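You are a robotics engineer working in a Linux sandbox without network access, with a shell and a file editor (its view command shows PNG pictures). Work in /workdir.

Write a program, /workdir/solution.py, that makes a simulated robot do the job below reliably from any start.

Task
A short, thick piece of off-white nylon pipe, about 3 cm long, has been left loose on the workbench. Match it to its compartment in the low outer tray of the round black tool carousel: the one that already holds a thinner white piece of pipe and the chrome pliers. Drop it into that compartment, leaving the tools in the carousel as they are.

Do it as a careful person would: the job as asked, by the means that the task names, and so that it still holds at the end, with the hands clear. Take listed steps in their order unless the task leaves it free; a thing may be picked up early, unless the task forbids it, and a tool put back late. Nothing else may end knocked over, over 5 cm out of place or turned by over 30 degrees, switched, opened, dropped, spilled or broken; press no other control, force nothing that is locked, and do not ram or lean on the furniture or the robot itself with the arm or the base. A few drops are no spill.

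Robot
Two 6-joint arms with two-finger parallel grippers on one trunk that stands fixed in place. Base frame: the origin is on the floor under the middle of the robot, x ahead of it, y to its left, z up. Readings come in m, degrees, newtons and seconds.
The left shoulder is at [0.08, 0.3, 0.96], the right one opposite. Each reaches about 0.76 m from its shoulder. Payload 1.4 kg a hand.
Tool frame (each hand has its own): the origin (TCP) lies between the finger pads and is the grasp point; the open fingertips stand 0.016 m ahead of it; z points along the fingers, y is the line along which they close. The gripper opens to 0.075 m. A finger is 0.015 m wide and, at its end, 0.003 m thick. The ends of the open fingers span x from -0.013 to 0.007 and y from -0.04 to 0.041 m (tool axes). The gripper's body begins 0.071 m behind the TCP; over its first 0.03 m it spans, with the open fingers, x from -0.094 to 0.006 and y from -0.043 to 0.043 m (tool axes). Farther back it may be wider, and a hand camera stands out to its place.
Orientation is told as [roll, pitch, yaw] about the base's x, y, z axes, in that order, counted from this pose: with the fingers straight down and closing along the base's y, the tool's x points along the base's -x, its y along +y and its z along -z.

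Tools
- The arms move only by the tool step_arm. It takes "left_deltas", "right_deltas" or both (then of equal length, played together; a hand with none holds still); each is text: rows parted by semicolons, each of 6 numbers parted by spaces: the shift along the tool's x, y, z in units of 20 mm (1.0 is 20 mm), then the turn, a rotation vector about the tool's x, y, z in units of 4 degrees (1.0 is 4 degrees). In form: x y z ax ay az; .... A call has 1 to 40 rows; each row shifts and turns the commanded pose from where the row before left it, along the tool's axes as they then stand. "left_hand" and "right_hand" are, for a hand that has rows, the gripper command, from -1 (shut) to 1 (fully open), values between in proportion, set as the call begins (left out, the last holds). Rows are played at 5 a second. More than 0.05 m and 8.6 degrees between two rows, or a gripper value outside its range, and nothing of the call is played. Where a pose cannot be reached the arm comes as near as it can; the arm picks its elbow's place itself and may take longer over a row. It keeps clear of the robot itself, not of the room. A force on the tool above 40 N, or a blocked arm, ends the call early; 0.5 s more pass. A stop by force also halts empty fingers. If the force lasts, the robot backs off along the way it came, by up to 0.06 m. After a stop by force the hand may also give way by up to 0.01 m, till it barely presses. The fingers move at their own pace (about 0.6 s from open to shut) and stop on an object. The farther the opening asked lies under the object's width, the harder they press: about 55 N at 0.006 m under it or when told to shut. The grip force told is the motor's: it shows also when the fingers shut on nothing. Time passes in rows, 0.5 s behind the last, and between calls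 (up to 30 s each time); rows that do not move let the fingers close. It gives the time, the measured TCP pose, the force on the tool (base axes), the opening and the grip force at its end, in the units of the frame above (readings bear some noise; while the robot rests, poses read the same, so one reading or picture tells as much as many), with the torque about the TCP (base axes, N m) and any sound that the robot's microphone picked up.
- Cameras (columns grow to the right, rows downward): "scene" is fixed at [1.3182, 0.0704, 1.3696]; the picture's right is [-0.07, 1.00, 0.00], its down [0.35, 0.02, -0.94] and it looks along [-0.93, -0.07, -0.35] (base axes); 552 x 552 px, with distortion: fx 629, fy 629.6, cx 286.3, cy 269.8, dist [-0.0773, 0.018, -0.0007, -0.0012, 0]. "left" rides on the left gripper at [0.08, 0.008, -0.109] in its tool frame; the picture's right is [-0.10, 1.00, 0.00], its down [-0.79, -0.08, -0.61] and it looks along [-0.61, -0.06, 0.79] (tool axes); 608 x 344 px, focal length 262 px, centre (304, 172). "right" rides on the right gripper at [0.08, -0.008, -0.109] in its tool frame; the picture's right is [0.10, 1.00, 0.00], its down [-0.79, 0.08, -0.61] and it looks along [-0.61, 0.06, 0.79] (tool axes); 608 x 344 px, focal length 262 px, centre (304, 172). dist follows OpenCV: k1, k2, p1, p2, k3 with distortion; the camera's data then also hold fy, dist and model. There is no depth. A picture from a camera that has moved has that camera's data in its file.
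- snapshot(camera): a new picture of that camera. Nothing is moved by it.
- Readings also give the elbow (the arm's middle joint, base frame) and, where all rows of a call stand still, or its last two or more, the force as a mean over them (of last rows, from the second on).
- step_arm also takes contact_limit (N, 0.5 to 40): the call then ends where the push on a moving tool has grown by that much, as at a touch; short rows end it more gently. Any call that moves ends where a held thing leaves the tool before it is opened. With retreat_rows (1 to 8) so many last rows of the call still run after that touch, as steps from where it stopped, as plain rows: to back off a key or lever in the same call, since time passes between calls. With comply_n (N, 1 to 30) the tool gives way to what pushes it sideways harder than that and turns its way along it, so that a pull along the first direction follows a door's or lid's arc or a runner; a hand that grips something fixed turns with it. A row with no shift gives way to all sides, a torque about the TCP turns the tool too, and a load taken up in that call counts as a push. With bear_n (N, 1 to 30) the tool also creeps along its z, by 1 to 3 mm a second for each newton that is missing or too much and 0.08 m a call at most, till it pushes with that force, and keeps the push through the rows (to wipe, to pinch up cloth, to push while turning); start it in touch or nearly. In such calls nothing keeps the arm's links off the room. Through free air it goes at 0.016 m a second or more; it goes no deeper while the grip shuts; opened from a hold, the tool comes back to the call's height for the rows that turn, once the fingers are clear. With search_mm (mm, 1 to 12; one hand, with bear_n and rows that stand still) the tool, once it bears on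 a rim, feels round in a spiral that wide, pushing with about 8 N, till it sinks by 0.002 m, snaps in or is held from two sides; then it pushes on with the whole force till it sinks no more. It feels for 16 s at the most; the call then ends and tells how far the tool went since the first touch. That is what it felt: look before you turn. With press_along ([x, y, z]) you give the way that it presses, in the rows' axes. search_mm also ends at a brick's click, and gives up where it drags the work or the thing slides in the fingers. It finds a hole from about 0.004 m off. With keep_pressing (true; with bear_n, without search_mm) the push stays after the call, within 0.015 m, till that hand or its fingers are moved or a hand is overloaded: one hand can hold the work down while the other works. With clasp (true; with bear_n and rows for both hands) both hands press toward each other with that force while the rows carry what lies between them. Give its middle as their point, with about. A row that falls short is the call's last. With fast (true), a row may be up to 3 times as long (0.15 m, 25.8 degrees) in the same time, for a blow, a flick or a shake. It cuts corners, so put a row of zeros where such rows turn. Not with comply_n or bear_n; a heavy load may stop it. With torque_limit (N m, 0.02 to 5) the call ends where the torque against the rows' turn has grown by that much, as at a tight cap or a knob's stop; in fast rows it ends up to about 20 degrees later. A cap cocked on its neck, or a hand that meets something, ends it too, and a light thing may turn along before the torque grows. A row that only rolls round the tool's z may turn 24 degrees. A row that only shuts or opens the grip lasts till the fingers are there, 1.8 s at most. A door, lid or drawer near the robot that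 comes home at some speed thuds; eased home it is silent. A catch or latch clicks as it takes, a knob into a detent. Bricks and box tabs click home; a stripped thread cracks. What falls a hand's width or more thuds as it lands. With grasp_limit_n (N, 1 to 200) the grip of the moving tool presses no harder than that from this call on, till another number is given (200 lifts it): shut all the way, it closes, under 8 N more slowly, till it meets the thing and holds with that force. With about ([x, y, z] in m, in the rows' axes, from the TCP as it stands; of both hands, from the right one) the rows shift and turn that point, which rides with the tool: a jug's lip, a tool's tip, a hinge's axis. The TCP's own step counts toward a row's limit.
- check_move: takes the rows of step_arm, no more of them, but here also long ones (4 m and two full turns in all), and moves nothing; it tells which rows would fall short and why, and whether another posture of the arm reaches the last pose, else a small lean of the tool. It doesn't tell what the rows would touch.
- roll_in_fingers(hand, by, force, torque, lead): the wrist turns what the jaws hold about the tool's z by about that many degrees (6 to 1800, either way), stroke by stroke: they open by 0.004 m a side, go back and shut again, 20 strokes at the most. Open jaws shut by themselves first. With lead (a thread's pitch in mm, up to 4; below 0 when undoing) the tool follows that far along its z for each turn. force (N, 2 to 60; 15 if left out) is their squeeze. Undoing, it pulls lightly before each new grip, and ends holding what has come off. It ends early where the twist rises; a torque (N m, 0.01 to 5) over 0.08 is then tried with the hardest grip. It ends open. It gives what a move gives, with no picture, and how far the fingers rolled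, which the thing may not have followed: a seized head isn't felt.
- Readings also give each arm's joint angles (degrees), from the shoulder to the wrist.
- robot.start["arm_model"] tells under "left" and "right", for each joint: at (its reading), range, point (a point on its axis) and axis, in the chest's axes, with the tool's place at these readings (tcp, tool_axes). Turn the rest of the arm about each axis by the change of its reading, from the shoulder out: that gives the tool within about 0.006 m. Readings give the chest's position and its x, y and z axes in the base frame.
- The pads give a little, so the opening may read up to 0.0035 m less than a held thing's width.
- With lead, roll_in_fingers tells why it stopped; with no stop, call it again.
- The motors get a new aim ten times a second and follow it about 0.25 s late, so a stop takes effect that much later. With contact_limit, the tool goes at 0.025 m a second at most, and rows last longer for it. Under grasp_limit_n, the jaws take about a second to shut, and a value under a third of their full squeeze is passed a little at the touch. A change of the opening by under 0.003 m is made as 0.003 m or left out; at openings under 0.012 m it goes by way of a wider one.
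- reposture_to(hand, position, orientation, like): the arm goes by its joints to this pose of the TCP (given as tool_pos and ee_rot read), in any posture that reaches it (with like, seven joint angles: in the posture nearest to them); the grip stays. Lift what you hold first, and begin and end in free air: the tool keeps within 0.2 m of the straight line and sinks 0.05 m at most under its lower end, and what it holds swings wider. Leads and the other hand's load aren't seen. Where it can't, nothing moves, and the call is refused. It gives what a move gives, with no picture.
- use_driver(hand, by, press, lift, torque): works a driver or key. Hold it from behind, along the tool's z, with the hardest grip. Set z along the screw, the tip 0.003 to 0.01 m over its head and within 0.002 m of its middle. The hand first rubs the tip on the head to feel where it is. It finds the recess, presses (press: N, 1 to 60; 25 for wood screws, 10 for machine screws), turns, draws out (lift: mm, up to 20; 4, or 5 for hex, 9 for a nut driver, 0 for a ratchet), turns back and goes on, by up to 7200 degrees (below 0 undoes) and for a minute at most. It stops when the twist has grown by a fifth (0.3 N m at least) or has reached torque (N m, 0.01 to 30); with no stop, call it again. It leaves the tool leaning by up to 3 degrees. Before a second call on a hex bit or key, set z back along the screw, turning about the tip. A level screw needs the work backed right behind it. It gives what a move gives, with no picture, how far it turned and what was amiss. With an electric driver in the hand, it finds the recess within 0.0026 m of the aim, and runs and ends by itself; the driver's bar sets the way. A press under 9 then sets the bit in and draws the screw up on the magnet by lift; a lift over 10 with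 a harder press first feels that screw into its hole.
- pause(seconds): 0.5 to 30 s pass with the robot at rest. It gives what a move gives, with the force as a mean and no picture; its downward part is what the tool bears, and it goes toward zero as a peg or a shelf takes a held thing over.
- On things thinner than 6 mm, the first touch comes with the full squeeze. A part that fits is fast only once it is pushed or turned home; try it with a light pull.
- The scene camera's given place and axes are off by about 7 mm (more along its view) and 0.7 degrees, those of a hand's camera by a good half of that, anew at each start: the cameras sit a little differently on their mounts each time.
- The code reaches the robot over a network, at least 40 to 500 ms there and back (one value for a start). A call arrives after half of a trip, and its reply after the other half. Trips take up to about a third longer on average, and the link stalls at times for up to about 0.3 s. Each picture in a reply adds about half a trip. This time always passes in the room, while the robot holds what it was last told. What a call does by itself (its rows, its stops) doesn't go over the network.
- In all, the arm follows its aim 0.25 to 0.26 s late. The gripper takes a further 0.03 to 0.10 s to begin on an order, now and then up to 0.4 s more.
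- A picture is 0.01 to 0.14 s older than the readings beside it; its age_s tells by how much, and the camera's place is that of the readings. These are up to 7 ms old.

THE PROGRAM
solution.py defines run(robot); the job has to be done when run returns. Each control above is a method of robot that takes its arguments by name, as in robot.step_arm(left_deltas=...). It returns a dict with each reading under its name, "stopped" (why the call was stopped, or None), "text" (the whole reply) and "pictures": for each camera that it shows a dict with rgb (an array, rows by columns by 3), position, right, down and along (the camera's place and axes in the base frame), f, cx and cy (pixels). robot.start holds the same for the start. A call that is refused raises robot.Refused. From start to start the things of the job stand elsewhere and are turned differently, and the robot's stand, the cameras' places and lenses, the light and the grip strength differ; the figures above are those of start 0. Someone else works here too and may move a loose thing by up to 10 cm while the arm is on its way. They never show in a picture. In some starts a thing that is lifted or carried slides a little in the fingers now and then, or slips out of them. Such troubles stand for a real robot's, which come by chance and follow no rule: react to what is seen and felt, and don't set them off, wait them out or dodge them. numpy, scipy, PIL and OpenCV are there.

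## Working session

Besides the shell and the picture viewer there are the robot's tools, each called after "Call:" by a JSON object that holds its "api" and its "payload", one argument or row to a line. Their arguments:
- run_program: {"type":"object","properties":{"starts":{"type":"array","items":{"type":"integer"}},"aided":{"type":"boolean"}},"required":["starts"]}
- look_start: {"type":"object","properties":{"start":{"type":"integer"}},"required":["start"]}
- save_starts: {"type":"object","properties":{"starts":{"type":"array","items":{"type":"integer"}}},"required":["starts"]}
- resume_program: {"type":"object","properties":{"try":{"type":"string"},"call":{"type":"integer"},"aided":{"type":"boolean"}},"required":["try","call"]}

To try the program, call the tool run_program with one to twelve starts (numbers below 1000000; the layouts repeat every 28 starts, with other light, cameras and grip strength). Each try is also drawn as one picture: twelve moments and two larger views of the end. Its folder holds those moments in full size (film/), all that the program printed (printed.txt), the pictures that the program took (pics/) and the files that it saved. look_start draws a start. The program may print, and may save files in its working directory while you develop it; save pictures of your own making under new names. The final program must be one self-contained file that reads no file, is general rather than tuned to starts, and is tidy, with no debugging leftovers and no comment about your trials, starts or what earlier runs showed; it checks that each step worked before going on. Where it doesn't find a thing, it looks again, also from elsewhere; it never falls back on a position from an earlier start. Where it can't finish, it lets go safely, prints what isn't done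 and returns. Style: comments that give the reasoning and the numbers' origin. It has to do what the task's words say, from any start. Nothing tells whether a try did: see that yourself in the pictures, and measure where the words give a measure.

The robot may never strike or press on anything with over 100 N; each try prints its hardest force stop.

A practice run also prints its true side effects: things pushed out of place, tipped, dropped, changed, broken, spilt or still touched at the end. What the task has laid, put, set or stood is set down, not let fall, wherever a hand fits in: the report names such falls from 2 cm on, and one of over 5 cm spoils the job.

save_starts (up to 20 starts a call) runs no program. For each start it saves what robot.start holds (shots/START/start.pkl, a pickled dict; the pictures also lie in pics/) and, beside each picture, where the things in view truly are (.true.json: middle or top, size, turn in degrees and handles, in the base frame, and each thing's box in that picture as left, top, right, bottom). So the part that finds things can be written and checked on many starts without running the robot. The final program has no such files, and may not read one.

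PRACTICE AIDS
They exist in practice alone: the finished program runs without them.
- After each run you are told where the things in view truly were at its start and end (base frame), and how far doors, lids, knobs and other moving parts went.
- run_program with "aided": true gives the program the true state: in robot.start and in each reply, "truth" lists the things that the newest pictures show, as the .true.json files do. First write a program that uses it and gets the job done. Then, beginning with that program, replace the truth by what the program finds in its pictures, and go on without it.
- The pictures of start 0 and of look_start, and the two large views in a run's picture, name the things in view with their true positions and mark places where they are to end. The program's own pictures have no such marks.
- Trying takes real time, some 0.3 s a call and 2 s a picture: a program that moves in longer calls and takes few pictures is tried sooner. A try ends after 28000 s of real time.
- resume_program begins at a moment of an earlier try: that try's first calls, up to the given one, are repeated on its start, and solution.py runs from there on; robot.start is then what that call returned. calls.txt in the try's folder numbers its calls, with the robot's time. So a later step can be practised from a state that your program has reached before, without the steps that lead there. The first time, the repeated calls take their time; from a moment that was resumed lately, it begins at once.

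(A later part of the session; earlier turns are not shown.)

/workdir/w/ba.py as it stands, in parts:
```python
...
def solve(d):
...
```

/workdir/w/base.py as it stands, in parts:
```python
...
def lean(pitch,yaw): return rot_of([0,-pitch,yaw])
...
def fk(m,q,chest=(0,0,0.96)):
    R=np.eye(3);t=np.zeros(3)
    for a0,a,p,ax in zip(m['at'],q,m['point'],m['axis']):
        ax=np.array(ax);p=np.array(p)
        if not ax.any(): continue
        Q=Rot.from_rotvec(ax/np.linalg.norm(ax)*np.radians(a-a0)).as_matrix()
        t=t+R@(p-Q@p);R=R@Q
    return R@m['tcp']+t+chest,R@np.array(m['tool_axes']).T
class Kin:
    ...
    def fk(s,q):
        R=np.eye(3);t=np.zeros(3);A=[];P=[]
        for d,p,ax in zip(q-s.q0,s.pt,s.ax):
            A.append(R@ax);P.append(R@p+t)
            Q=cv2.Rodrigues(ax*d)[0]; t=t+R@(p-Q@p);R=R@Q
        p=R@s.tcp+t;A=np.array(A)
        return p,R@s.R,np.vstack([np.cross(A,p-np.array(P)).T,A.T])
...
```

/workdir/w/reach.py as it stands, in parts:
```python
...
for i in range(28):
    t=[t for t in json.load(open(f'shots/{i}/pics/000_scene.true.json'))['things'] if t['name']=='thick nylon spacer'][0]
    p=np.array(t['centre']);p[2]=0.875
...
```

View /workdir/w/z.png

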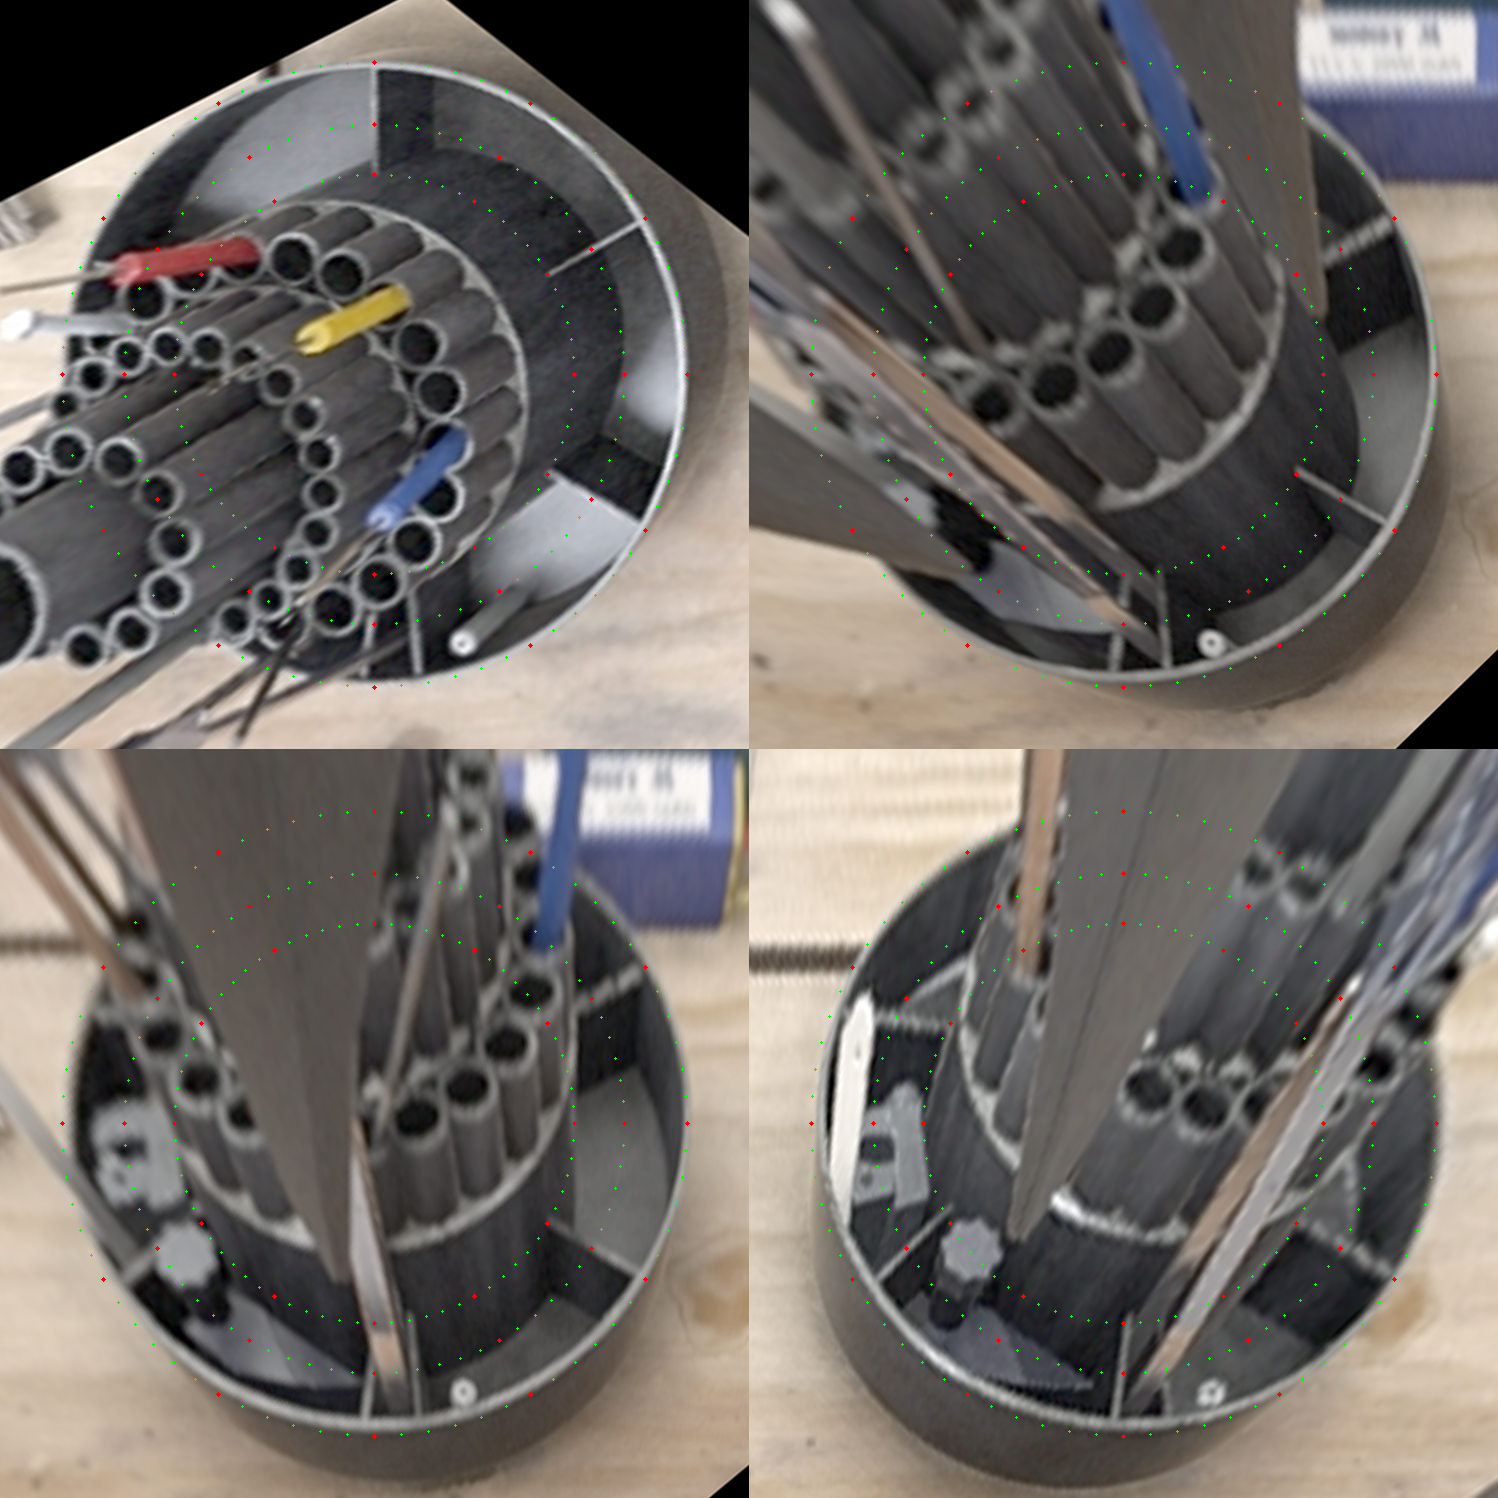

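```bash
cd /workdir; sleep 45; cat > w/t.py <<'EOF'
import sys; sys.path.insert(0,'w')
from base import *
from ba import cam_of
def side(v,tp,tR,y,res=0.0004):
    # columns: tool x from +0.12 to -0.14 ; rows: tool z from -0.25 to 0.04
    o=tp+tR@[0.12,y,-0.25]
    A=np.c_[-res*tR[:,0],res*tR[:,2],o-v['c']]
    im=(255*(v['im']/255)**.6).astype(np.uint8)[:,:,::-1]
    o=cv2.warpPerspective(im,v['K']@v['R'].T@A,(650,725),flags=cv2.WARP_INVERSE_MAP|cv2.INTER_CUBIC)
    for i in range(0,650,25):
        for j in range(0,725,25): cv2.circle(o,(i,j),2 if (i,j)==(300,625) else 1,(0,0,255) if i==300 or j==625 else (0,255,0),-1)
    return o
V=pickle.load(open('runs/005_start6/V.pkl','rb'))
g=lambda i,h:[v for v in V if (v['i'],v['h'])==(i,h)][0]
def true(v): return v['tp']+v['tR']@v['e'][3:]/1000, v['tR']@cv2.Rodrigues(np.radians(v['e'][:3]))[0]
a=side(g(0,'scene'),*true(g(0,'right')),-0.04)
b=side(g(0,'scene'),*true(g(0,'right')),-0.0)
L=pickle.load(open('runs/005_start6/log.pkl','rb'))
c=cv2.resize((255*(L[5]['pictures']['right']['rgb'][::-1,::-1,::-1][:180,:140]/255)**.6).astype(np.uint8),(564,725),interpolation=cv2.INTER_CUBIC)
top=np.hstack([a,b,c])
ims=[]
for s,i in ((6,5),(26,5),(4,21)):
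    L=pickle.load(open(f'runs/005_start{s}/log.pkl','rb'))
    ims.append(cv2.resize((255*(L[i]['pictures']['scene']['rgb'][210:480,120:420,::-1]/255)**.7).astype(np.uint8),(621,560),interpolation=cv2.INTER_CUBIC))
cv2.imwrite('w/z.png',np.vstack([top[:,:1863],np.hstack(ims)]))
EOF
python3 w/t.py; grep -E "^(0|3|5|8|11|18|21) " w/ba2.txt
```

```text
0 scene 75 [-0.57  0.21  0.38] [1.7 1.1 6.7] world [ 0.8  6.  -3.6]
0 right 74 [-0.07 -0.98  3.05] [ 6.9  1.6 -4.2] world [-6.9  1.6  4.2]
3 right 324 [ 0.68 -0.49  2.98] [ 9.4 -0.1 -5.5] world [-8.4 -6.9  0.2]
5 right 147 [ 0.48 -0.39  2.56] [ 7.2  1.1 -4.8] world [-7.2 -4.6 -1.6]
8 right 209 [ 0.49 -0.47  2.92] [ 9.1  0.3 -2.3] world [-6.7 -6.3 -1.8]
11 right 122 [ 0.45 -0.3   2.46] [ 8.   0.9 -3.2] world [-6.2 -5.  -3.3]
0 left 49 [-2.22 -2.54  1.2 ] [-4.4  3.2  2.9] world [ 4.4  3.2 -3. ]
18 left 96 [-2.02 -2.33  1.3 ] [-4.   0.1  0.7] world [ 3.6 -1.3  1.4]
21 left 229 [-2.35 -2.15  1.38] [-4.6 -0.1  2.5] world [ 4.  -3.4  0.1]
0 scene 345 [-0.36  0.49  0.46] [-0.8 -3.1  6.3] world [-4.3  5.3  1.6]
0 right 11 [-1.19  1.35  1.86] [-1.8 -0.2 -7.9] world [ 1.8 -0.2  7.9]
3 right 262 [-0.46  0.1   2.09] [ 2.1 -3.9 -6.8] world [-1.6 -6.4  4.8]
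5 right 132 [-0.51  0.08  1.75] [ 1.4 -1.4 -6.3] world [-3.2 -4.5  3.5]
8 right 166 [-0.58  0.76  1.8 ] [ 1.5 -4.8 -4.2] world [ 1.2 -5.6  3.1]
11 right 161 [-0.45  0.96  1.39] [ 3.6 -4.  -4.3] world [-1.  -6.8  0.5]
0 left 18 [-0.54 -4.36 -2.25] [-1.8 -7.  -3.6] world [ 1.8 -6.9  3.6]
18 left 189 [-0.44 -4.31 -1.87] [ -1.7 -10.3 -11.3] world [-7.6 -8.1 10.6]
21 left 80 [-0.45 -4.23 -1.99] [ -2.2 -15.2  -9.8] world [-11.9  -9.8   9.7]
```

View /workdir/w/z.png

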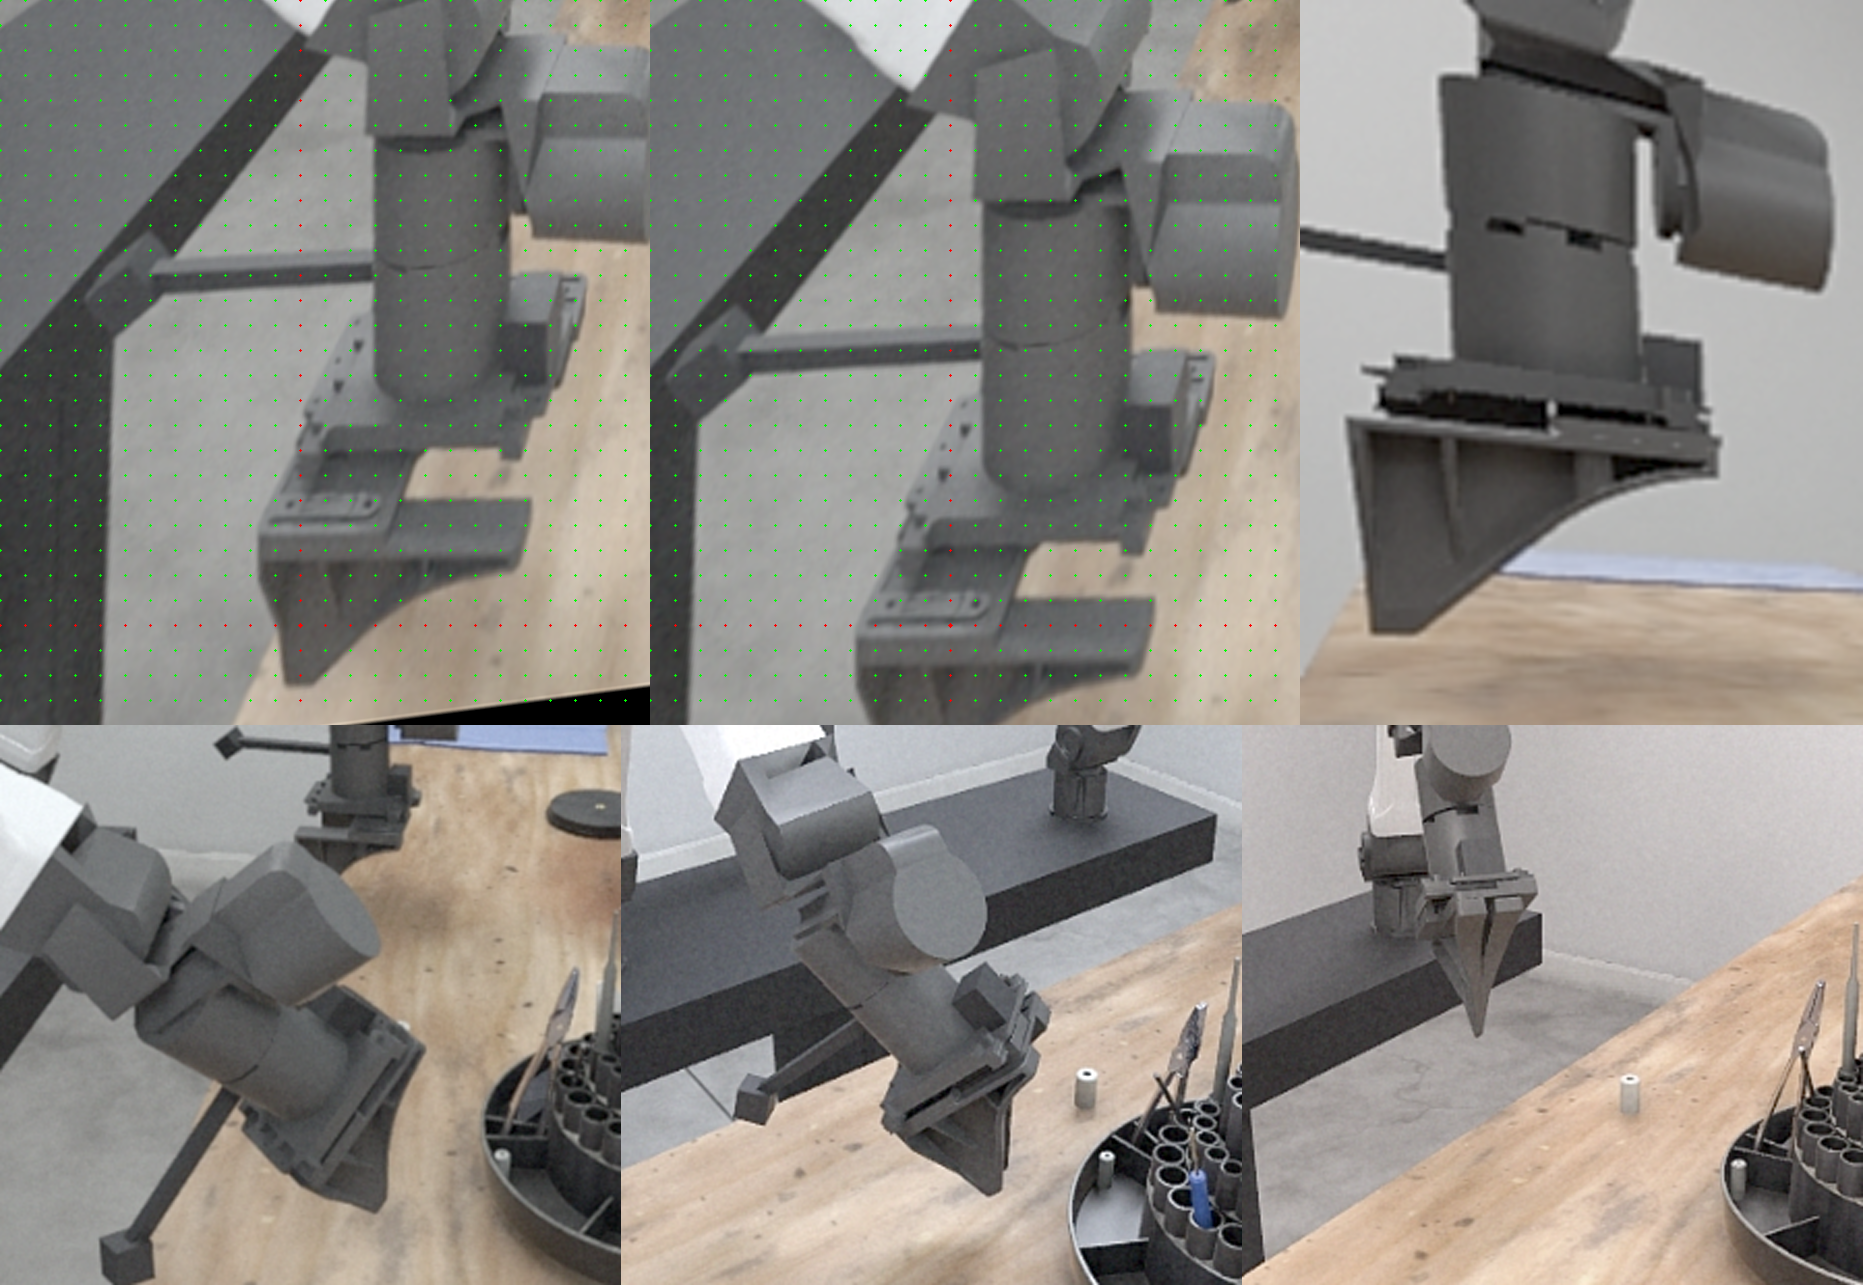

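```bash
cd /workdir; cat > w/t.py <<'EOF'
import sys; sys.path.insert(0,'w')
from base import *
rows=[]
for s,h in ((1,'right'),(17,'left')):
    S=pickle.load(open(f'shots/{s}/start.pkl','rb'))
    im=(255*(S['pictures'][h]['rgb'][:,:,::-1]/255)**.7).astype(np.uint8)
    rows+= [cv2.resize(im[110:190,x:x+56],None,fx=7,fy=7,interpolation=cv2.INTER_NEAREST) for x in (195,360)]
top=np.hstack(rows)
V=pickle.load(open('runs/005_start6/V.pkl','rb'))
g=lambda i,h:[v for v in V if (v['i'],v['h'])==(i,h)][0]
def true(v): return v['tp']+v['tR']@v['e'][3:]/1000, v['tR']@cv2.Rodrigues(np.radians(v['e'][:3]))[0]
def side(v,tp,tR,y,res=0.0004):
    o=tp+tR@[0.10,y,-0.2]
    A=np.c_[-res*tR[:,0],res*tR[:,2],o-v['c']]
    im=(255*(v['im']/255)**.6).astype(np.uint8)[:,:,::-1]
    o=cv2.warpPerspective(im,v['K']@v['R'].T@A,(522,600),flags=cv2.WARP_INVERSE_MAP|cv2.INTER_CUBIC)
    for i in range(0,650,25):
        for j in range(0,725,25): cv2.circle(o,(i,j),2 if (i,j)==(250,500) else 1,(0,0,255) if i==250 or j==500 else (0,255,0),-1)
    return o
b=[side(g(i,'right'),*true(g(0,'left')),-0.04) for i in (4,5)]
# carousel profile from the scene camera
v=g(0,'scene');c=np.array([.7,-.1,.85]);d=c-v['c'];d[2]=0;d/=np.linalg.norm(d)
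tR=np.c_[np.cross([0,0,1],d),d,[0,0,-1]]
b.append(side(v,c+tR[:,0]*.05,tR,0))
b=np.hstack(b)
cv2.imwrite('w/z.png',np.vstack([top[:,:1566],b]))
EOF
python3 w/t.py
```

```text
(no output)
```

View /workdir/w/z.png

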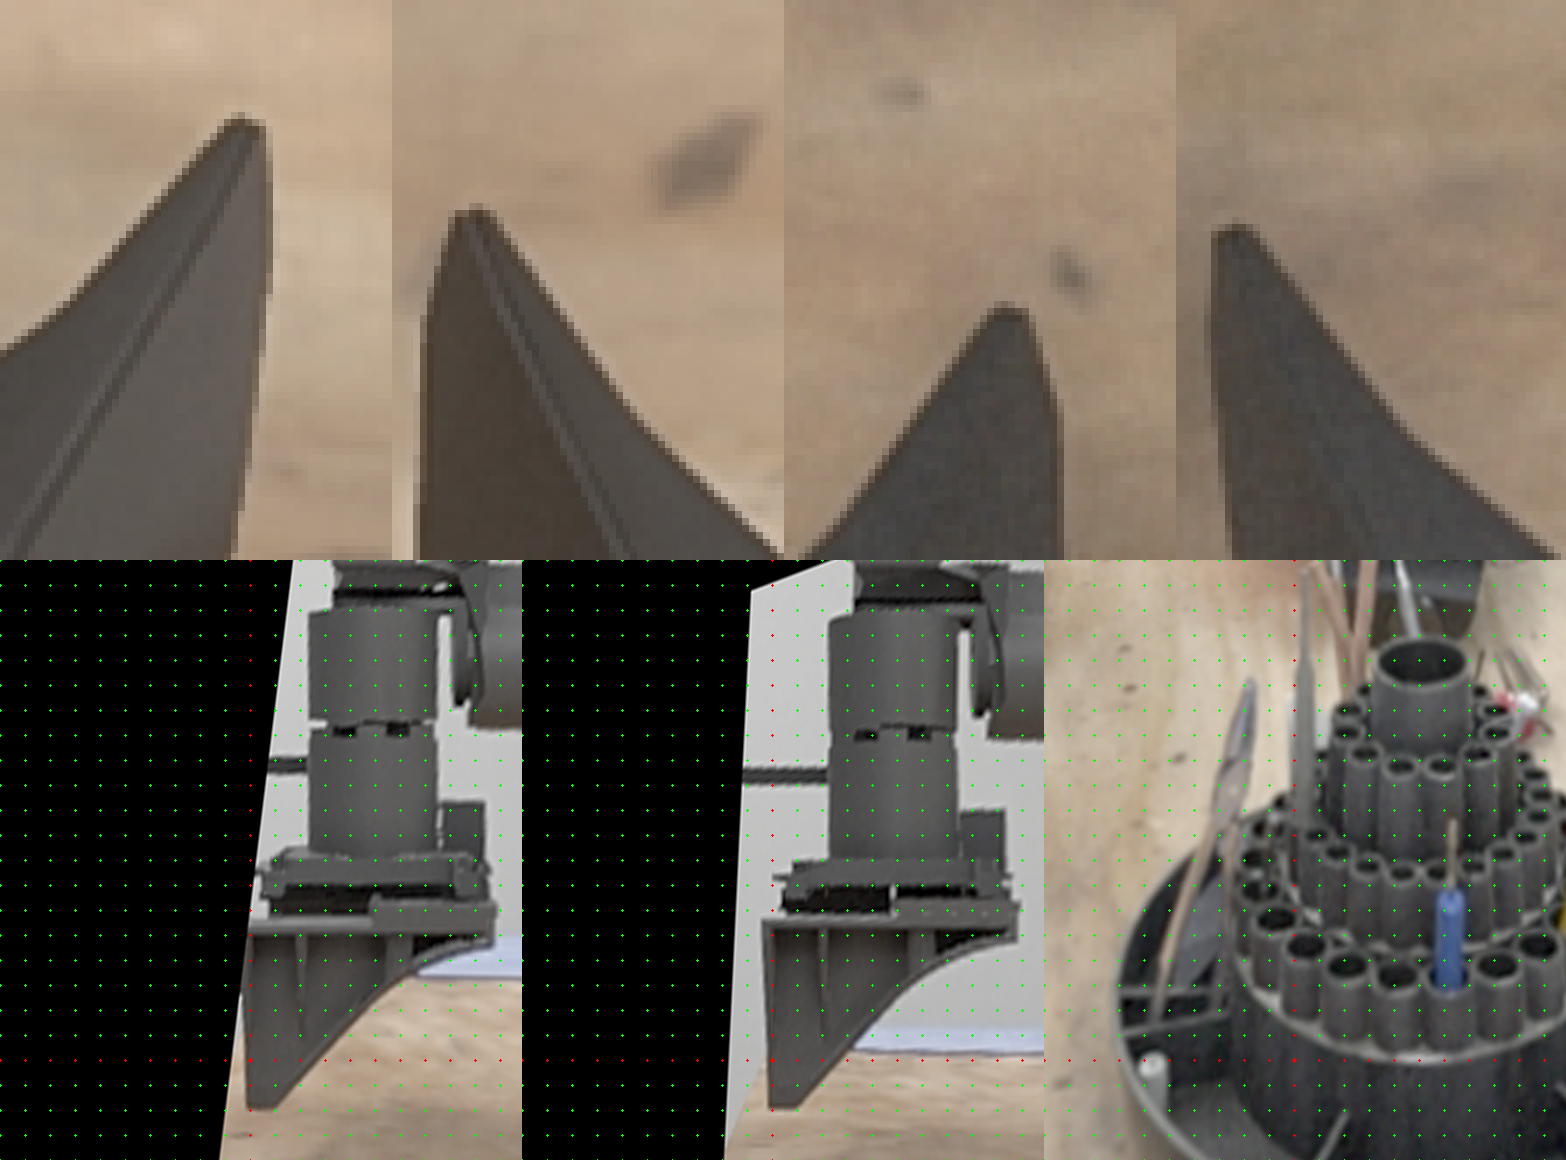

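```bash
cd /workdir; cat > w/t.py <<'EOF'
import sys; sys.path.insert(0,'w')
from base import *
np.set_printoptions(precision=2,suppress=True,linewidth=200)
for s in (6,26,13,4):
    V=pickle.load(open(f'runs/005_start{s}/V.pkl','rb'));L=pickle.load(open(f'runs/005_start{s}/log.pkl','rb'))
    for h in ('right','left'):
      K=Kin(L[0]['arm_model'][h])
      for grav in (0,1):
        A=[];b=[]
        for v in V:
            if v['h']!=h or v['i']==0: continue
            q=np.radians(np.array(v['q'])[K.idx]);p,R,J=K.fk(q)
            M=np.vstack([R.T@J[3:],R.T@J[:3]*1000*np.pi/180])
            G=M*J[2]*5*grav
            A.append(np.hstack([M,np.eye(6),G]));b.append(v['e'])
        w=np.tile([20,20,20,3,3,3],len(b));A=np.vstack(A);b=np.concatenate(b)
        pr=np.diag(1/np.array([1]*6+[4]*3+[8]*3+[1]*6))
        x=np.linalg.lstsq(np.vstack([A*w[:,None],pr]),np.r_[b*w,np.zeros(18)],rcond=None)[0]
        print(s,h,x[:12],x[13:16],'rms',(A@x-b).reshape(-1,6).std(0))
EOF
python3 w/t.py
cat > w/t2.py <<'EOF'
import sys; sys.path.insert(0,'w')
from base import *
ims=[]
segs=[((-.053,-.005,.911),(-.077,-.043,.983)),((-.003,-.063,.912),(-.003,-.089,1.008)),((-.118,-.008,.865),(-.067,-.005,1.013)),((-.048,-.005,.94),(-.048,-.005,1.054))]
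for s,c,sel in ((26,(.65,-.1),[(0,'scene'),(3,'right'),(7,'right'),(21,'left')]),(13,(.65,-.05),[(0,'scene'),(3,'right'),(7,'right'),(20,'left')])):
  V=pickle.load(open(f'runs/005_start{s}/V.pkl','rb'))
  for v in V:
    if (v['i'],v['h']) not in sel: continue
    def pr(p):
        u=v['K']@v['R'].T@(np.array(p)+[*c,0]-v['c']);return u[:2]/u[2]
    u0=pr((-.06,-.04,.95)).astype(int)-[56,70]
    im=cv2.warpAffine((255*(v['im']/255)**.6).astype(np.uint8)[:,:,::-1],np.array([[4,0,-4*u0[0]],[0,4,-4*u0[1]]],float),(448,560),flags=cv2.INTER_CUBIC)
    for a,b in segs:
        for t in np.linspace(0,1,6): cv2.circle(im,tuple(int(k) for k in (pr(np.array(a)*(1-t)+np.array(b)*t)-u0)*4),2,(0,255,0),-1)
    ims.append(im)
cv2.imwrite('w/z.png',np.vstack([np.hstack(ims[:4]),np.hstack(ims[4:])]))
EOF
python3 w/t2.py
```

```text
6 right [-0.2  -0.29  0.2  -1.18  0.23  0.07  0.32 -0.4  -0.62  1.37  8.98 -4.81] [0. 0. 0.] rms [0.27 0.24 0.22 1.07 1.08 1.49]
6 right [-0.34 -2.46  2.33 -1.88  0.01  0.06  0.5  -0.04 -0.73  0.87  9.14 -4.61] [-0.88  1.   -0.68] rms [0.26 0.1  0.22 0.88 1.15 1.  ]
6 left [ 0.26  0.38 -0.38 -0.27  1.67 -0.17 -0.77 -0.3   3.31  1.66 -3.42 -4.41] [0. 0. 0.] rms [0.14 0.11 0.14 0.59 1.25 0.78]
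6 left [ 0.28 -0.41 -0.2  -0.42  1.84 -0.16 -0.6  -0.15  3.29  1.2  -3.72 -3.44] [-0.22 -0.11  0.03] rms [0.14 0.06 0.14 0.5  1.26 0.81]
26 right [-0.55  1.56 -1.68  3.04  0.13  0.02  0.07 -0.2   0.36 -7.32  0.12  2.94] [0. 0. 0.] rms [0.1  0.16 0.13 1.12 1.78 1.09]
26 right [-0.68  1.   -3.06  3.09 -0.23  0.01  0.39  0.17  0.26 -6.93 -0.28  5.49] [-0.06 -0.97  0.06] rms [0.07 0.09 0.14 0.87 1.68 0.75]
26 left [ 1.22 -0.48  0.6  -2.67  1.09  0.04 -0.71  0.32 -1.48 11.46  4.53 -0.83] [0. 0. 0.] rms [0.3  0.14 0.23 0.6  2.85 1.53]
26 left [ 1.25 -0.98  2.64 -2.96  1.39  0.05 -0.41  0.15 -1.5  11.03  3.89 -1.84] [-0.31  1.39 -1.34] rms [0.3  0.09 0.23 0.73 2.82 1.17]
13 right [-0.39  0.01 -0.35 -0.08  0.13  0.2   0.03 -0.2   2.33 10.2   4.36 -2.76] [0. 0. 0.] rms [0.14 0.2  0.17 0.74 0.68 0.79]
13 right [-0.5  -1.17  0.84 -0.47 -0.18  0.19  0.31  0.02  2.24 10.22  4.07 -2.  ] [-0.47  0.65 -0.94] rms [0.12 0.06 0.18 0.57 0.67 0.63]
13 left [ 0.65 -0.06 -0.16 -1.9   1.96 -0.04 -0.55 -0.23  0.45  5.31  1.22  1.56] [0. 0. 0.] rms [0.18 0.14 0.16 0.4  1.08 0.83]
13 left [ 0.67 -0.31  1.05 -2.07  1.98 -0.04 -0.54 -0.3   0.44  5.37  1.3   1.46] [-0.16  0.91 -1.24] rms [0.18 0.1  0.16 0.35 1.06 0.61]
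4 right [-1.05  0.86 -0.75  0.58 -1.38  0.06  0.36  0.09  0.77  0.12  1.21 -7.45] [0. 0. 0.] rms [0.11 0.17 0.13 0.83 1.05 0.69]
4 right [-1.19 -0.08 -1.12  0.43 -1.69  0.05  0.63  0.44  0.67  0.28  1.01 -5.65] [-0.27 -0.38 -0.16] rms [0.09 0.09 0.13 0.65 0.89 0.58]
4 left [  0.75  -0.91   1.15  -5.41   0.1    0.23  -0.53   0.76  -2.63  17.65  -5.47 -10.64] [0. 0. 0.] rms [0.18 0.13 0.14 0.89 2.03 1.62]
4 left [  0.77  -0.27   3.32  -5.6   -0.13   0.22  -0.77   0.5   -2.65  18.76  -4.83 -12.22] [ 0.01  1.99 -2.56] rms [0.18 0.09 0.13 0.62 1.98 0.78]
```

View /workdir/w/z.png

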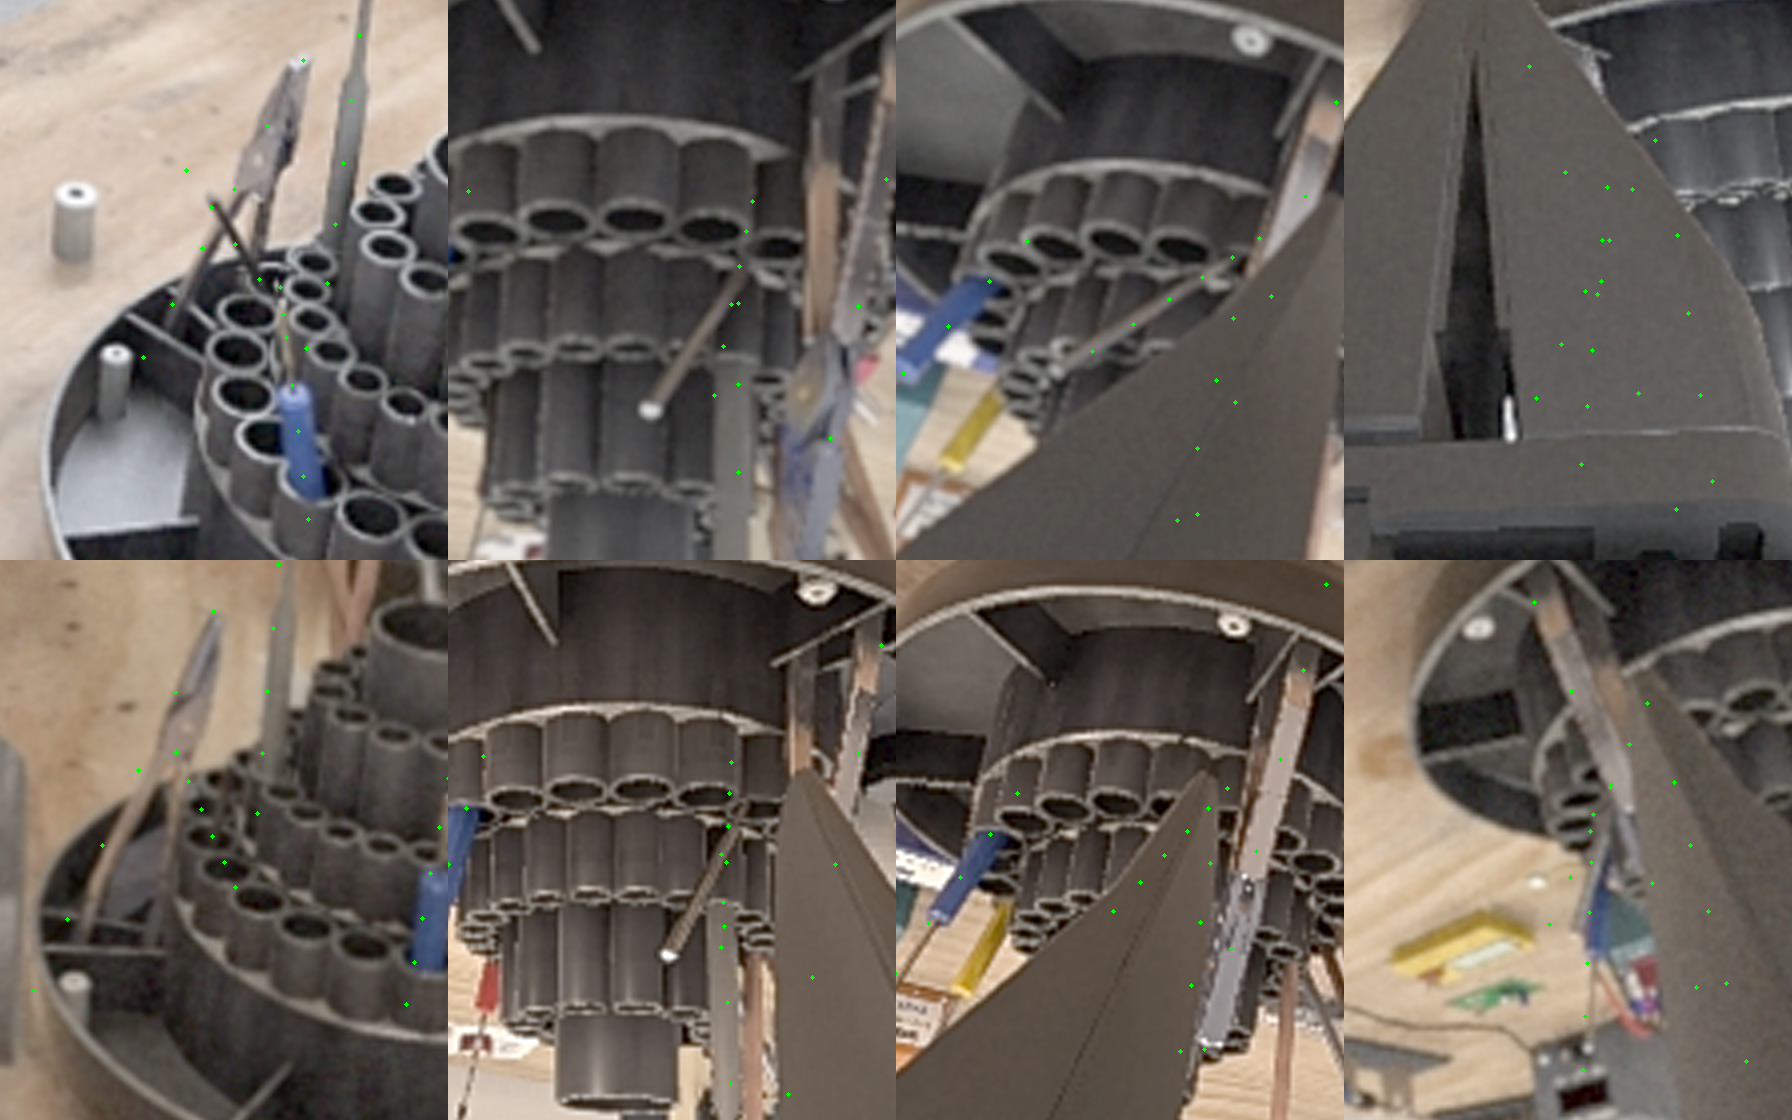

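```bash
cd /workdir; cat > w/t2.py <<'EOF'
import sys; sys.path.insert(0,'w')
from base import *
A=np.zeros((3,3));b=np.zeros(3);ls=[]
for s,c,k,px in ((26,(.65,-.1),(0,'scene'),(212,197)),(26,(.65,-.1),(3,'right'),(651-448,410)),(26,(.65,-.1),(7,'right'),(1055-896,373)),(13,(.65,-.05),(3,'right'),(668-448,955-560))):
    v=[v for v in pickle.load(open(f'runs/005_start{s}/V.pkl','rb')) if (v['i'],v['h'])==k][0]
    u=v['K']@v['R'].T@(np.array((-.06,-.04,.95))+[*c,0]-v['c']);u0=(u[:2]/u[2]).astype(int)-[56,70]
    d=v['R']@np.linalg.inv(v['K'])@np.r_[u0+np.array(px)/4,1];d/=np.linalg.norm(d)
    P=np.eye(3)-np.outer(d,d);o=v['c']-[*c,0];A+=P;b+=P@o;ls.append((P,o))
x=np.linalg.solve(A,b);print(x,[np.linalg.norm(P@(x-o)).round(4) for P,o in ls],np.hypot(*x[:2]),np.degrees(np.arctan2(x[1],x[0]))%360)
tip=x
def box(x,y,z,d=0.003): return np.stack(np.meshgrid(*[np.linspace(a,b,max(2,int(abs(b-a)/d))) for a,b in (x,y,z)]),-1).reshape(-1,3)
def hand(w):
    P=[]
    for z in np.arange(0.016,-0.067,-0.002):
        xf=np.interp(z,[-.066,-.051,-.048,-.035,.016],[-.093,-.093,-.075,-.05,-.005]);t=np.interp(z,[-.058,.016],[.022,.003])
        for s in (1,-1): P.append(box((xf,.007),(s*w/2,s*(w/2+t)),(z,z)))
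    P+=[box((-.094,.006),(-.05,.05),(-.085,-.06),.004),box((-.088,-.018),(-.03,.03),(-.2,-.085),.006),box((-.135,-.08),(-.035,.035),(-.2,-.13),.006)]
    return np.vstack(P)
def seg(P,a,b,r):
    a=np.array(a);b=np.array(b);t=np.clip((P-a)@(b-a)/((b-a)@(b-a)),0,1)
    return np.linalg.norm(P-a-t[:,None]*(b-a),axis=1).min()-r
def clear(P):
    r=np.hypot(P[:,0],P[:,1]);z=P[:,2]
    return dict(probe=seg(P,(-.065,-.024,.947),tip,.002),plier=seg(P,(-.115,-.008,.865),(-.067,-.005,1.013),.008),blue=seg(P,(-.003,-.063,.912),(-.003,-.089,1.008),.005),
      tower=min(np.hypot(np.maximum(r-R,0),np.maximum(z-Z,0)).min() for R,Z in ((.081,.933),(.058,.957),(.04,.984),(.02,1.012))),
      rim=np.hypot(r-.122,np.maximum(z-.888,0)).min()-.001,thin=seg(P,(-.107,-.034,.863),(-.107,-.034,.886),.005))
H=hand(.028)
for th in (40,45,50,55):
  for a in (218,226):
    for hd in (10,25,40):
        R=lean(th,hd);ax=np.array([.103*np.cos(np.radians(a)),.103*np.sin(np.radians(a)),.892])
        low=R@[.006,0,.016]
        tcp=ax-low-[0,0,.013]
        print(th,a,hd,{k:round(v*1000) for k,v in clear(H@R.T+tcp).items()},'camz',(tcp+R@[.08,0,-.109])[2].round(3))
EOF
python3 w/t2.py
```

```text
[-0.0627567  -0.04750771  0.98390678] [np.float64(0.0002), np.float64(0.0001), np.float64(0.0008), np.float64(0.0008)] 0.07871076709128114 217.12623609502407
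40 218 10 {'probe': -1, 'plier': -3, 'blue': 36, 'tower': 3, 'rim': 0, 'thin': 10} camz 0.927
40 218 25 {'probe': 4, 'plier': -2, 'blue': 28, 'tower': 10, 'rim': 2, 'thin': 12} camz 0.927
40 218 40 {'probe': 9, 'plier': 4, 'blue': 20, 'tower': 13, 'rim': 5, 'thin': 15} camz 0.927
40 226 10 {'probe': -2, 'plier': 9, 'blue': 28, 'tower': 1, 'rim': -1, 'thin': 22} camz 0.927
40 226 25 {'probe': -1, 'plier': 4, 'blue': 21, 'tower': 6, 'rim': 1, 'thin': 25} camz 0.927
40 226 40 {'probe': 0, 'plier': 9, 'blue': 12, 'tower': 12, 'rim': 4, 'thin': 29} camz 0.927
45 218 10 {'probe': 5, 'plier': -1, 'blue': 46, 'tower': 8, 'rim': 0, 'thin': 9} camz 0.915
45 218 25 {'probe': 9, 'plier': 9, 'blue': 39, 'tower': 12, 'rim': 1, 'thin': 12} camz 0.915
45 218 40 {'probe': 14, 'plier': 14, 'blue': 28, 'tower': 15, 'rim': 3, 'thin': 15} camz 0.915
45 226 10 {'probe': -1, 'plier': 10, 'blue': 39, 'tower': 5, 'rim': 0, 'thin': 21} camz 0.915
45 226 25 {'probe': 4, 'plier': 10, 'blue': 30, 'tower': 10, 'rim': 0, 'thin': 25} camz 0.915
45 226 40 {'probe': 7, 'plier': 20, 'blue': 22, 'tower': 14, 'rim': 2, 'thin': 29} camz 0.915
50 218 10 {'probe': 13, 'plier': 8, 'blue': 56, 'tower': 9, 'rim': -1, 'thin': 8} camz 0.903
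50 218 25 {'probe': 16, 'plier': 17, 'blue': 48, 'tower': 12, 'rim': 0, 'thin': 12} camz 0.903
50 218 40 {'probe': 20, 'plier': 24, 'blue': 37, 'tower': 15, 'rim': 2, 'thin': 15} camz 0.903
50 226 10 {'probe': 7, 'plier': 11, 'blue': 49, 'tower': 7, 'rim': -1, 'thin': 19} camz 0.903
50 226 25 {'probe': 11, 'plier': 19, 'blue': 41, 'tower': 10, 'rim': -1, 'thin': 24} camz 0.903
50 226 40 {'probe': 15, 'plier': 29, 'blue': 32, 'tower': 14, 'rim': 1, 'thin': 29} camz 0.903
55 218 10 {'probe': 22, 'plier': 18, 'blue': 67, 'tower': 9, 'rim': -1, 'thin': 7} camz 0.89
55 218 25 {'probe': 25, 'plier': 26, 'blue': 58, 'tower': 13, 'rim': -1, 'thin': 12} camz 0.89
55 218 40 {'probe': 28, 'plier': 32, 'blue': 47, 'tower': 16, 'rim': 0, 'thin': 15} camz 0.89
55 226 10 {'probe': 15, 'plier': 17, 'blue': 59, 'tower': 7, 'rim': -1, 'thin': 18} camz 0.89
55 226 25 {'probe': 20, 'plier': 28, 'blue': 51, 'tower': 11, 'rim': 0, 'thin': 24} camz 0.89
55 226 40 {'probe': 24, 'plier': 38, 'blue': 42, 'tower': 15, 'rim': 0, 'thin': 29} camz 0.89
```

```bash
cd /workdir; cat > w/t2.py <<'EOF'
import sys,json; sys.path.insert(0,'w')
from base import *
tiles=[]
def add(im,cx,cy,sz):
    f=cv2.GaussianBlur(im.astype(np.float32),(0,0),.7)+6
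    ch=np.log(f[...,0]/f[...,2]);L=f.mean(2)
    w=(ch>0.25)&(L>70)
    wc=np.median(ch[w]);wl=np.median(L[w])
    g=lambda a:cv2.resize(cv2.getRectSubPix(a,(sz,sz),(float(cx),float(cy))),(76,76),interpolation=cv2.INTER_NEAREST)
    a=g(im)[:,:,::-1].copy()
    b=cv2.applyColorMap(np.clip((wc-g(ch))/0.6*255,0,255).astype(np.uint8),cv2.COLORMAP_JET)
    c=cv2.applyColorMap(np.clip(g(L)/wl/1.5*255,0,255).astype(np.uint8),cv2.COLORMAP_JET)
    cv2.putText(a,'%.2f %d'%(wc,wl),(1,10),0,.35,(0,0,0))
    tiles.append(np.hstack([a,b,c]))
for i in range(28):
    S=pickle.load(open(f'shots/{i}/start.pkl','rb'))
    for c in ('scene','left'):
        for t in json.load(open(f'shots/{i}/pics/000_{c}.true.json'))['things']:
            if t['name']=='thick nylon spacer' and 'box' in t:
                b=t['box']
                if c=='left' and (b[0]<5 or b[3]>335): continue
                add(S['pictures'][c]['rgb'],(b[0]+b[2])/2,(b[1]+b[3])/2,int(2*(b[3]-b[1])))
for s,p in ((26,(.46,-.072)),(6,(.508,.028)),(13,(.444,.163)),(4,(.506,.059))):
    n=0
    for v in pickle.load(open(f'runs/005_start{s}/V.pkl','rb')):
        if v['i'] not in (2,5,7,9,11,12,17,19,20,21): continue
        u=v['K']@v['R'].T@(np.array([*p,.863])-v['c'])
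        if u[2]>0 and 10<u[0]/u[2]<600 and 10<u[1]/u[2]<200 and n<7: add(v['im'],u[0]/u[2],u[1]/u[2],int(.065*262/u[2]));n+=1
print(len(tiles))
tiles+=[tiles[0]*0]*(-len(tiles)%7)
cv2.imwrite('w/z.png',np.vstack([np.hstack(tiles[i:i+7]) for i in range(0,len(tiles),7)]))
EOF
python3 w/t2.py
```

```text
67
```

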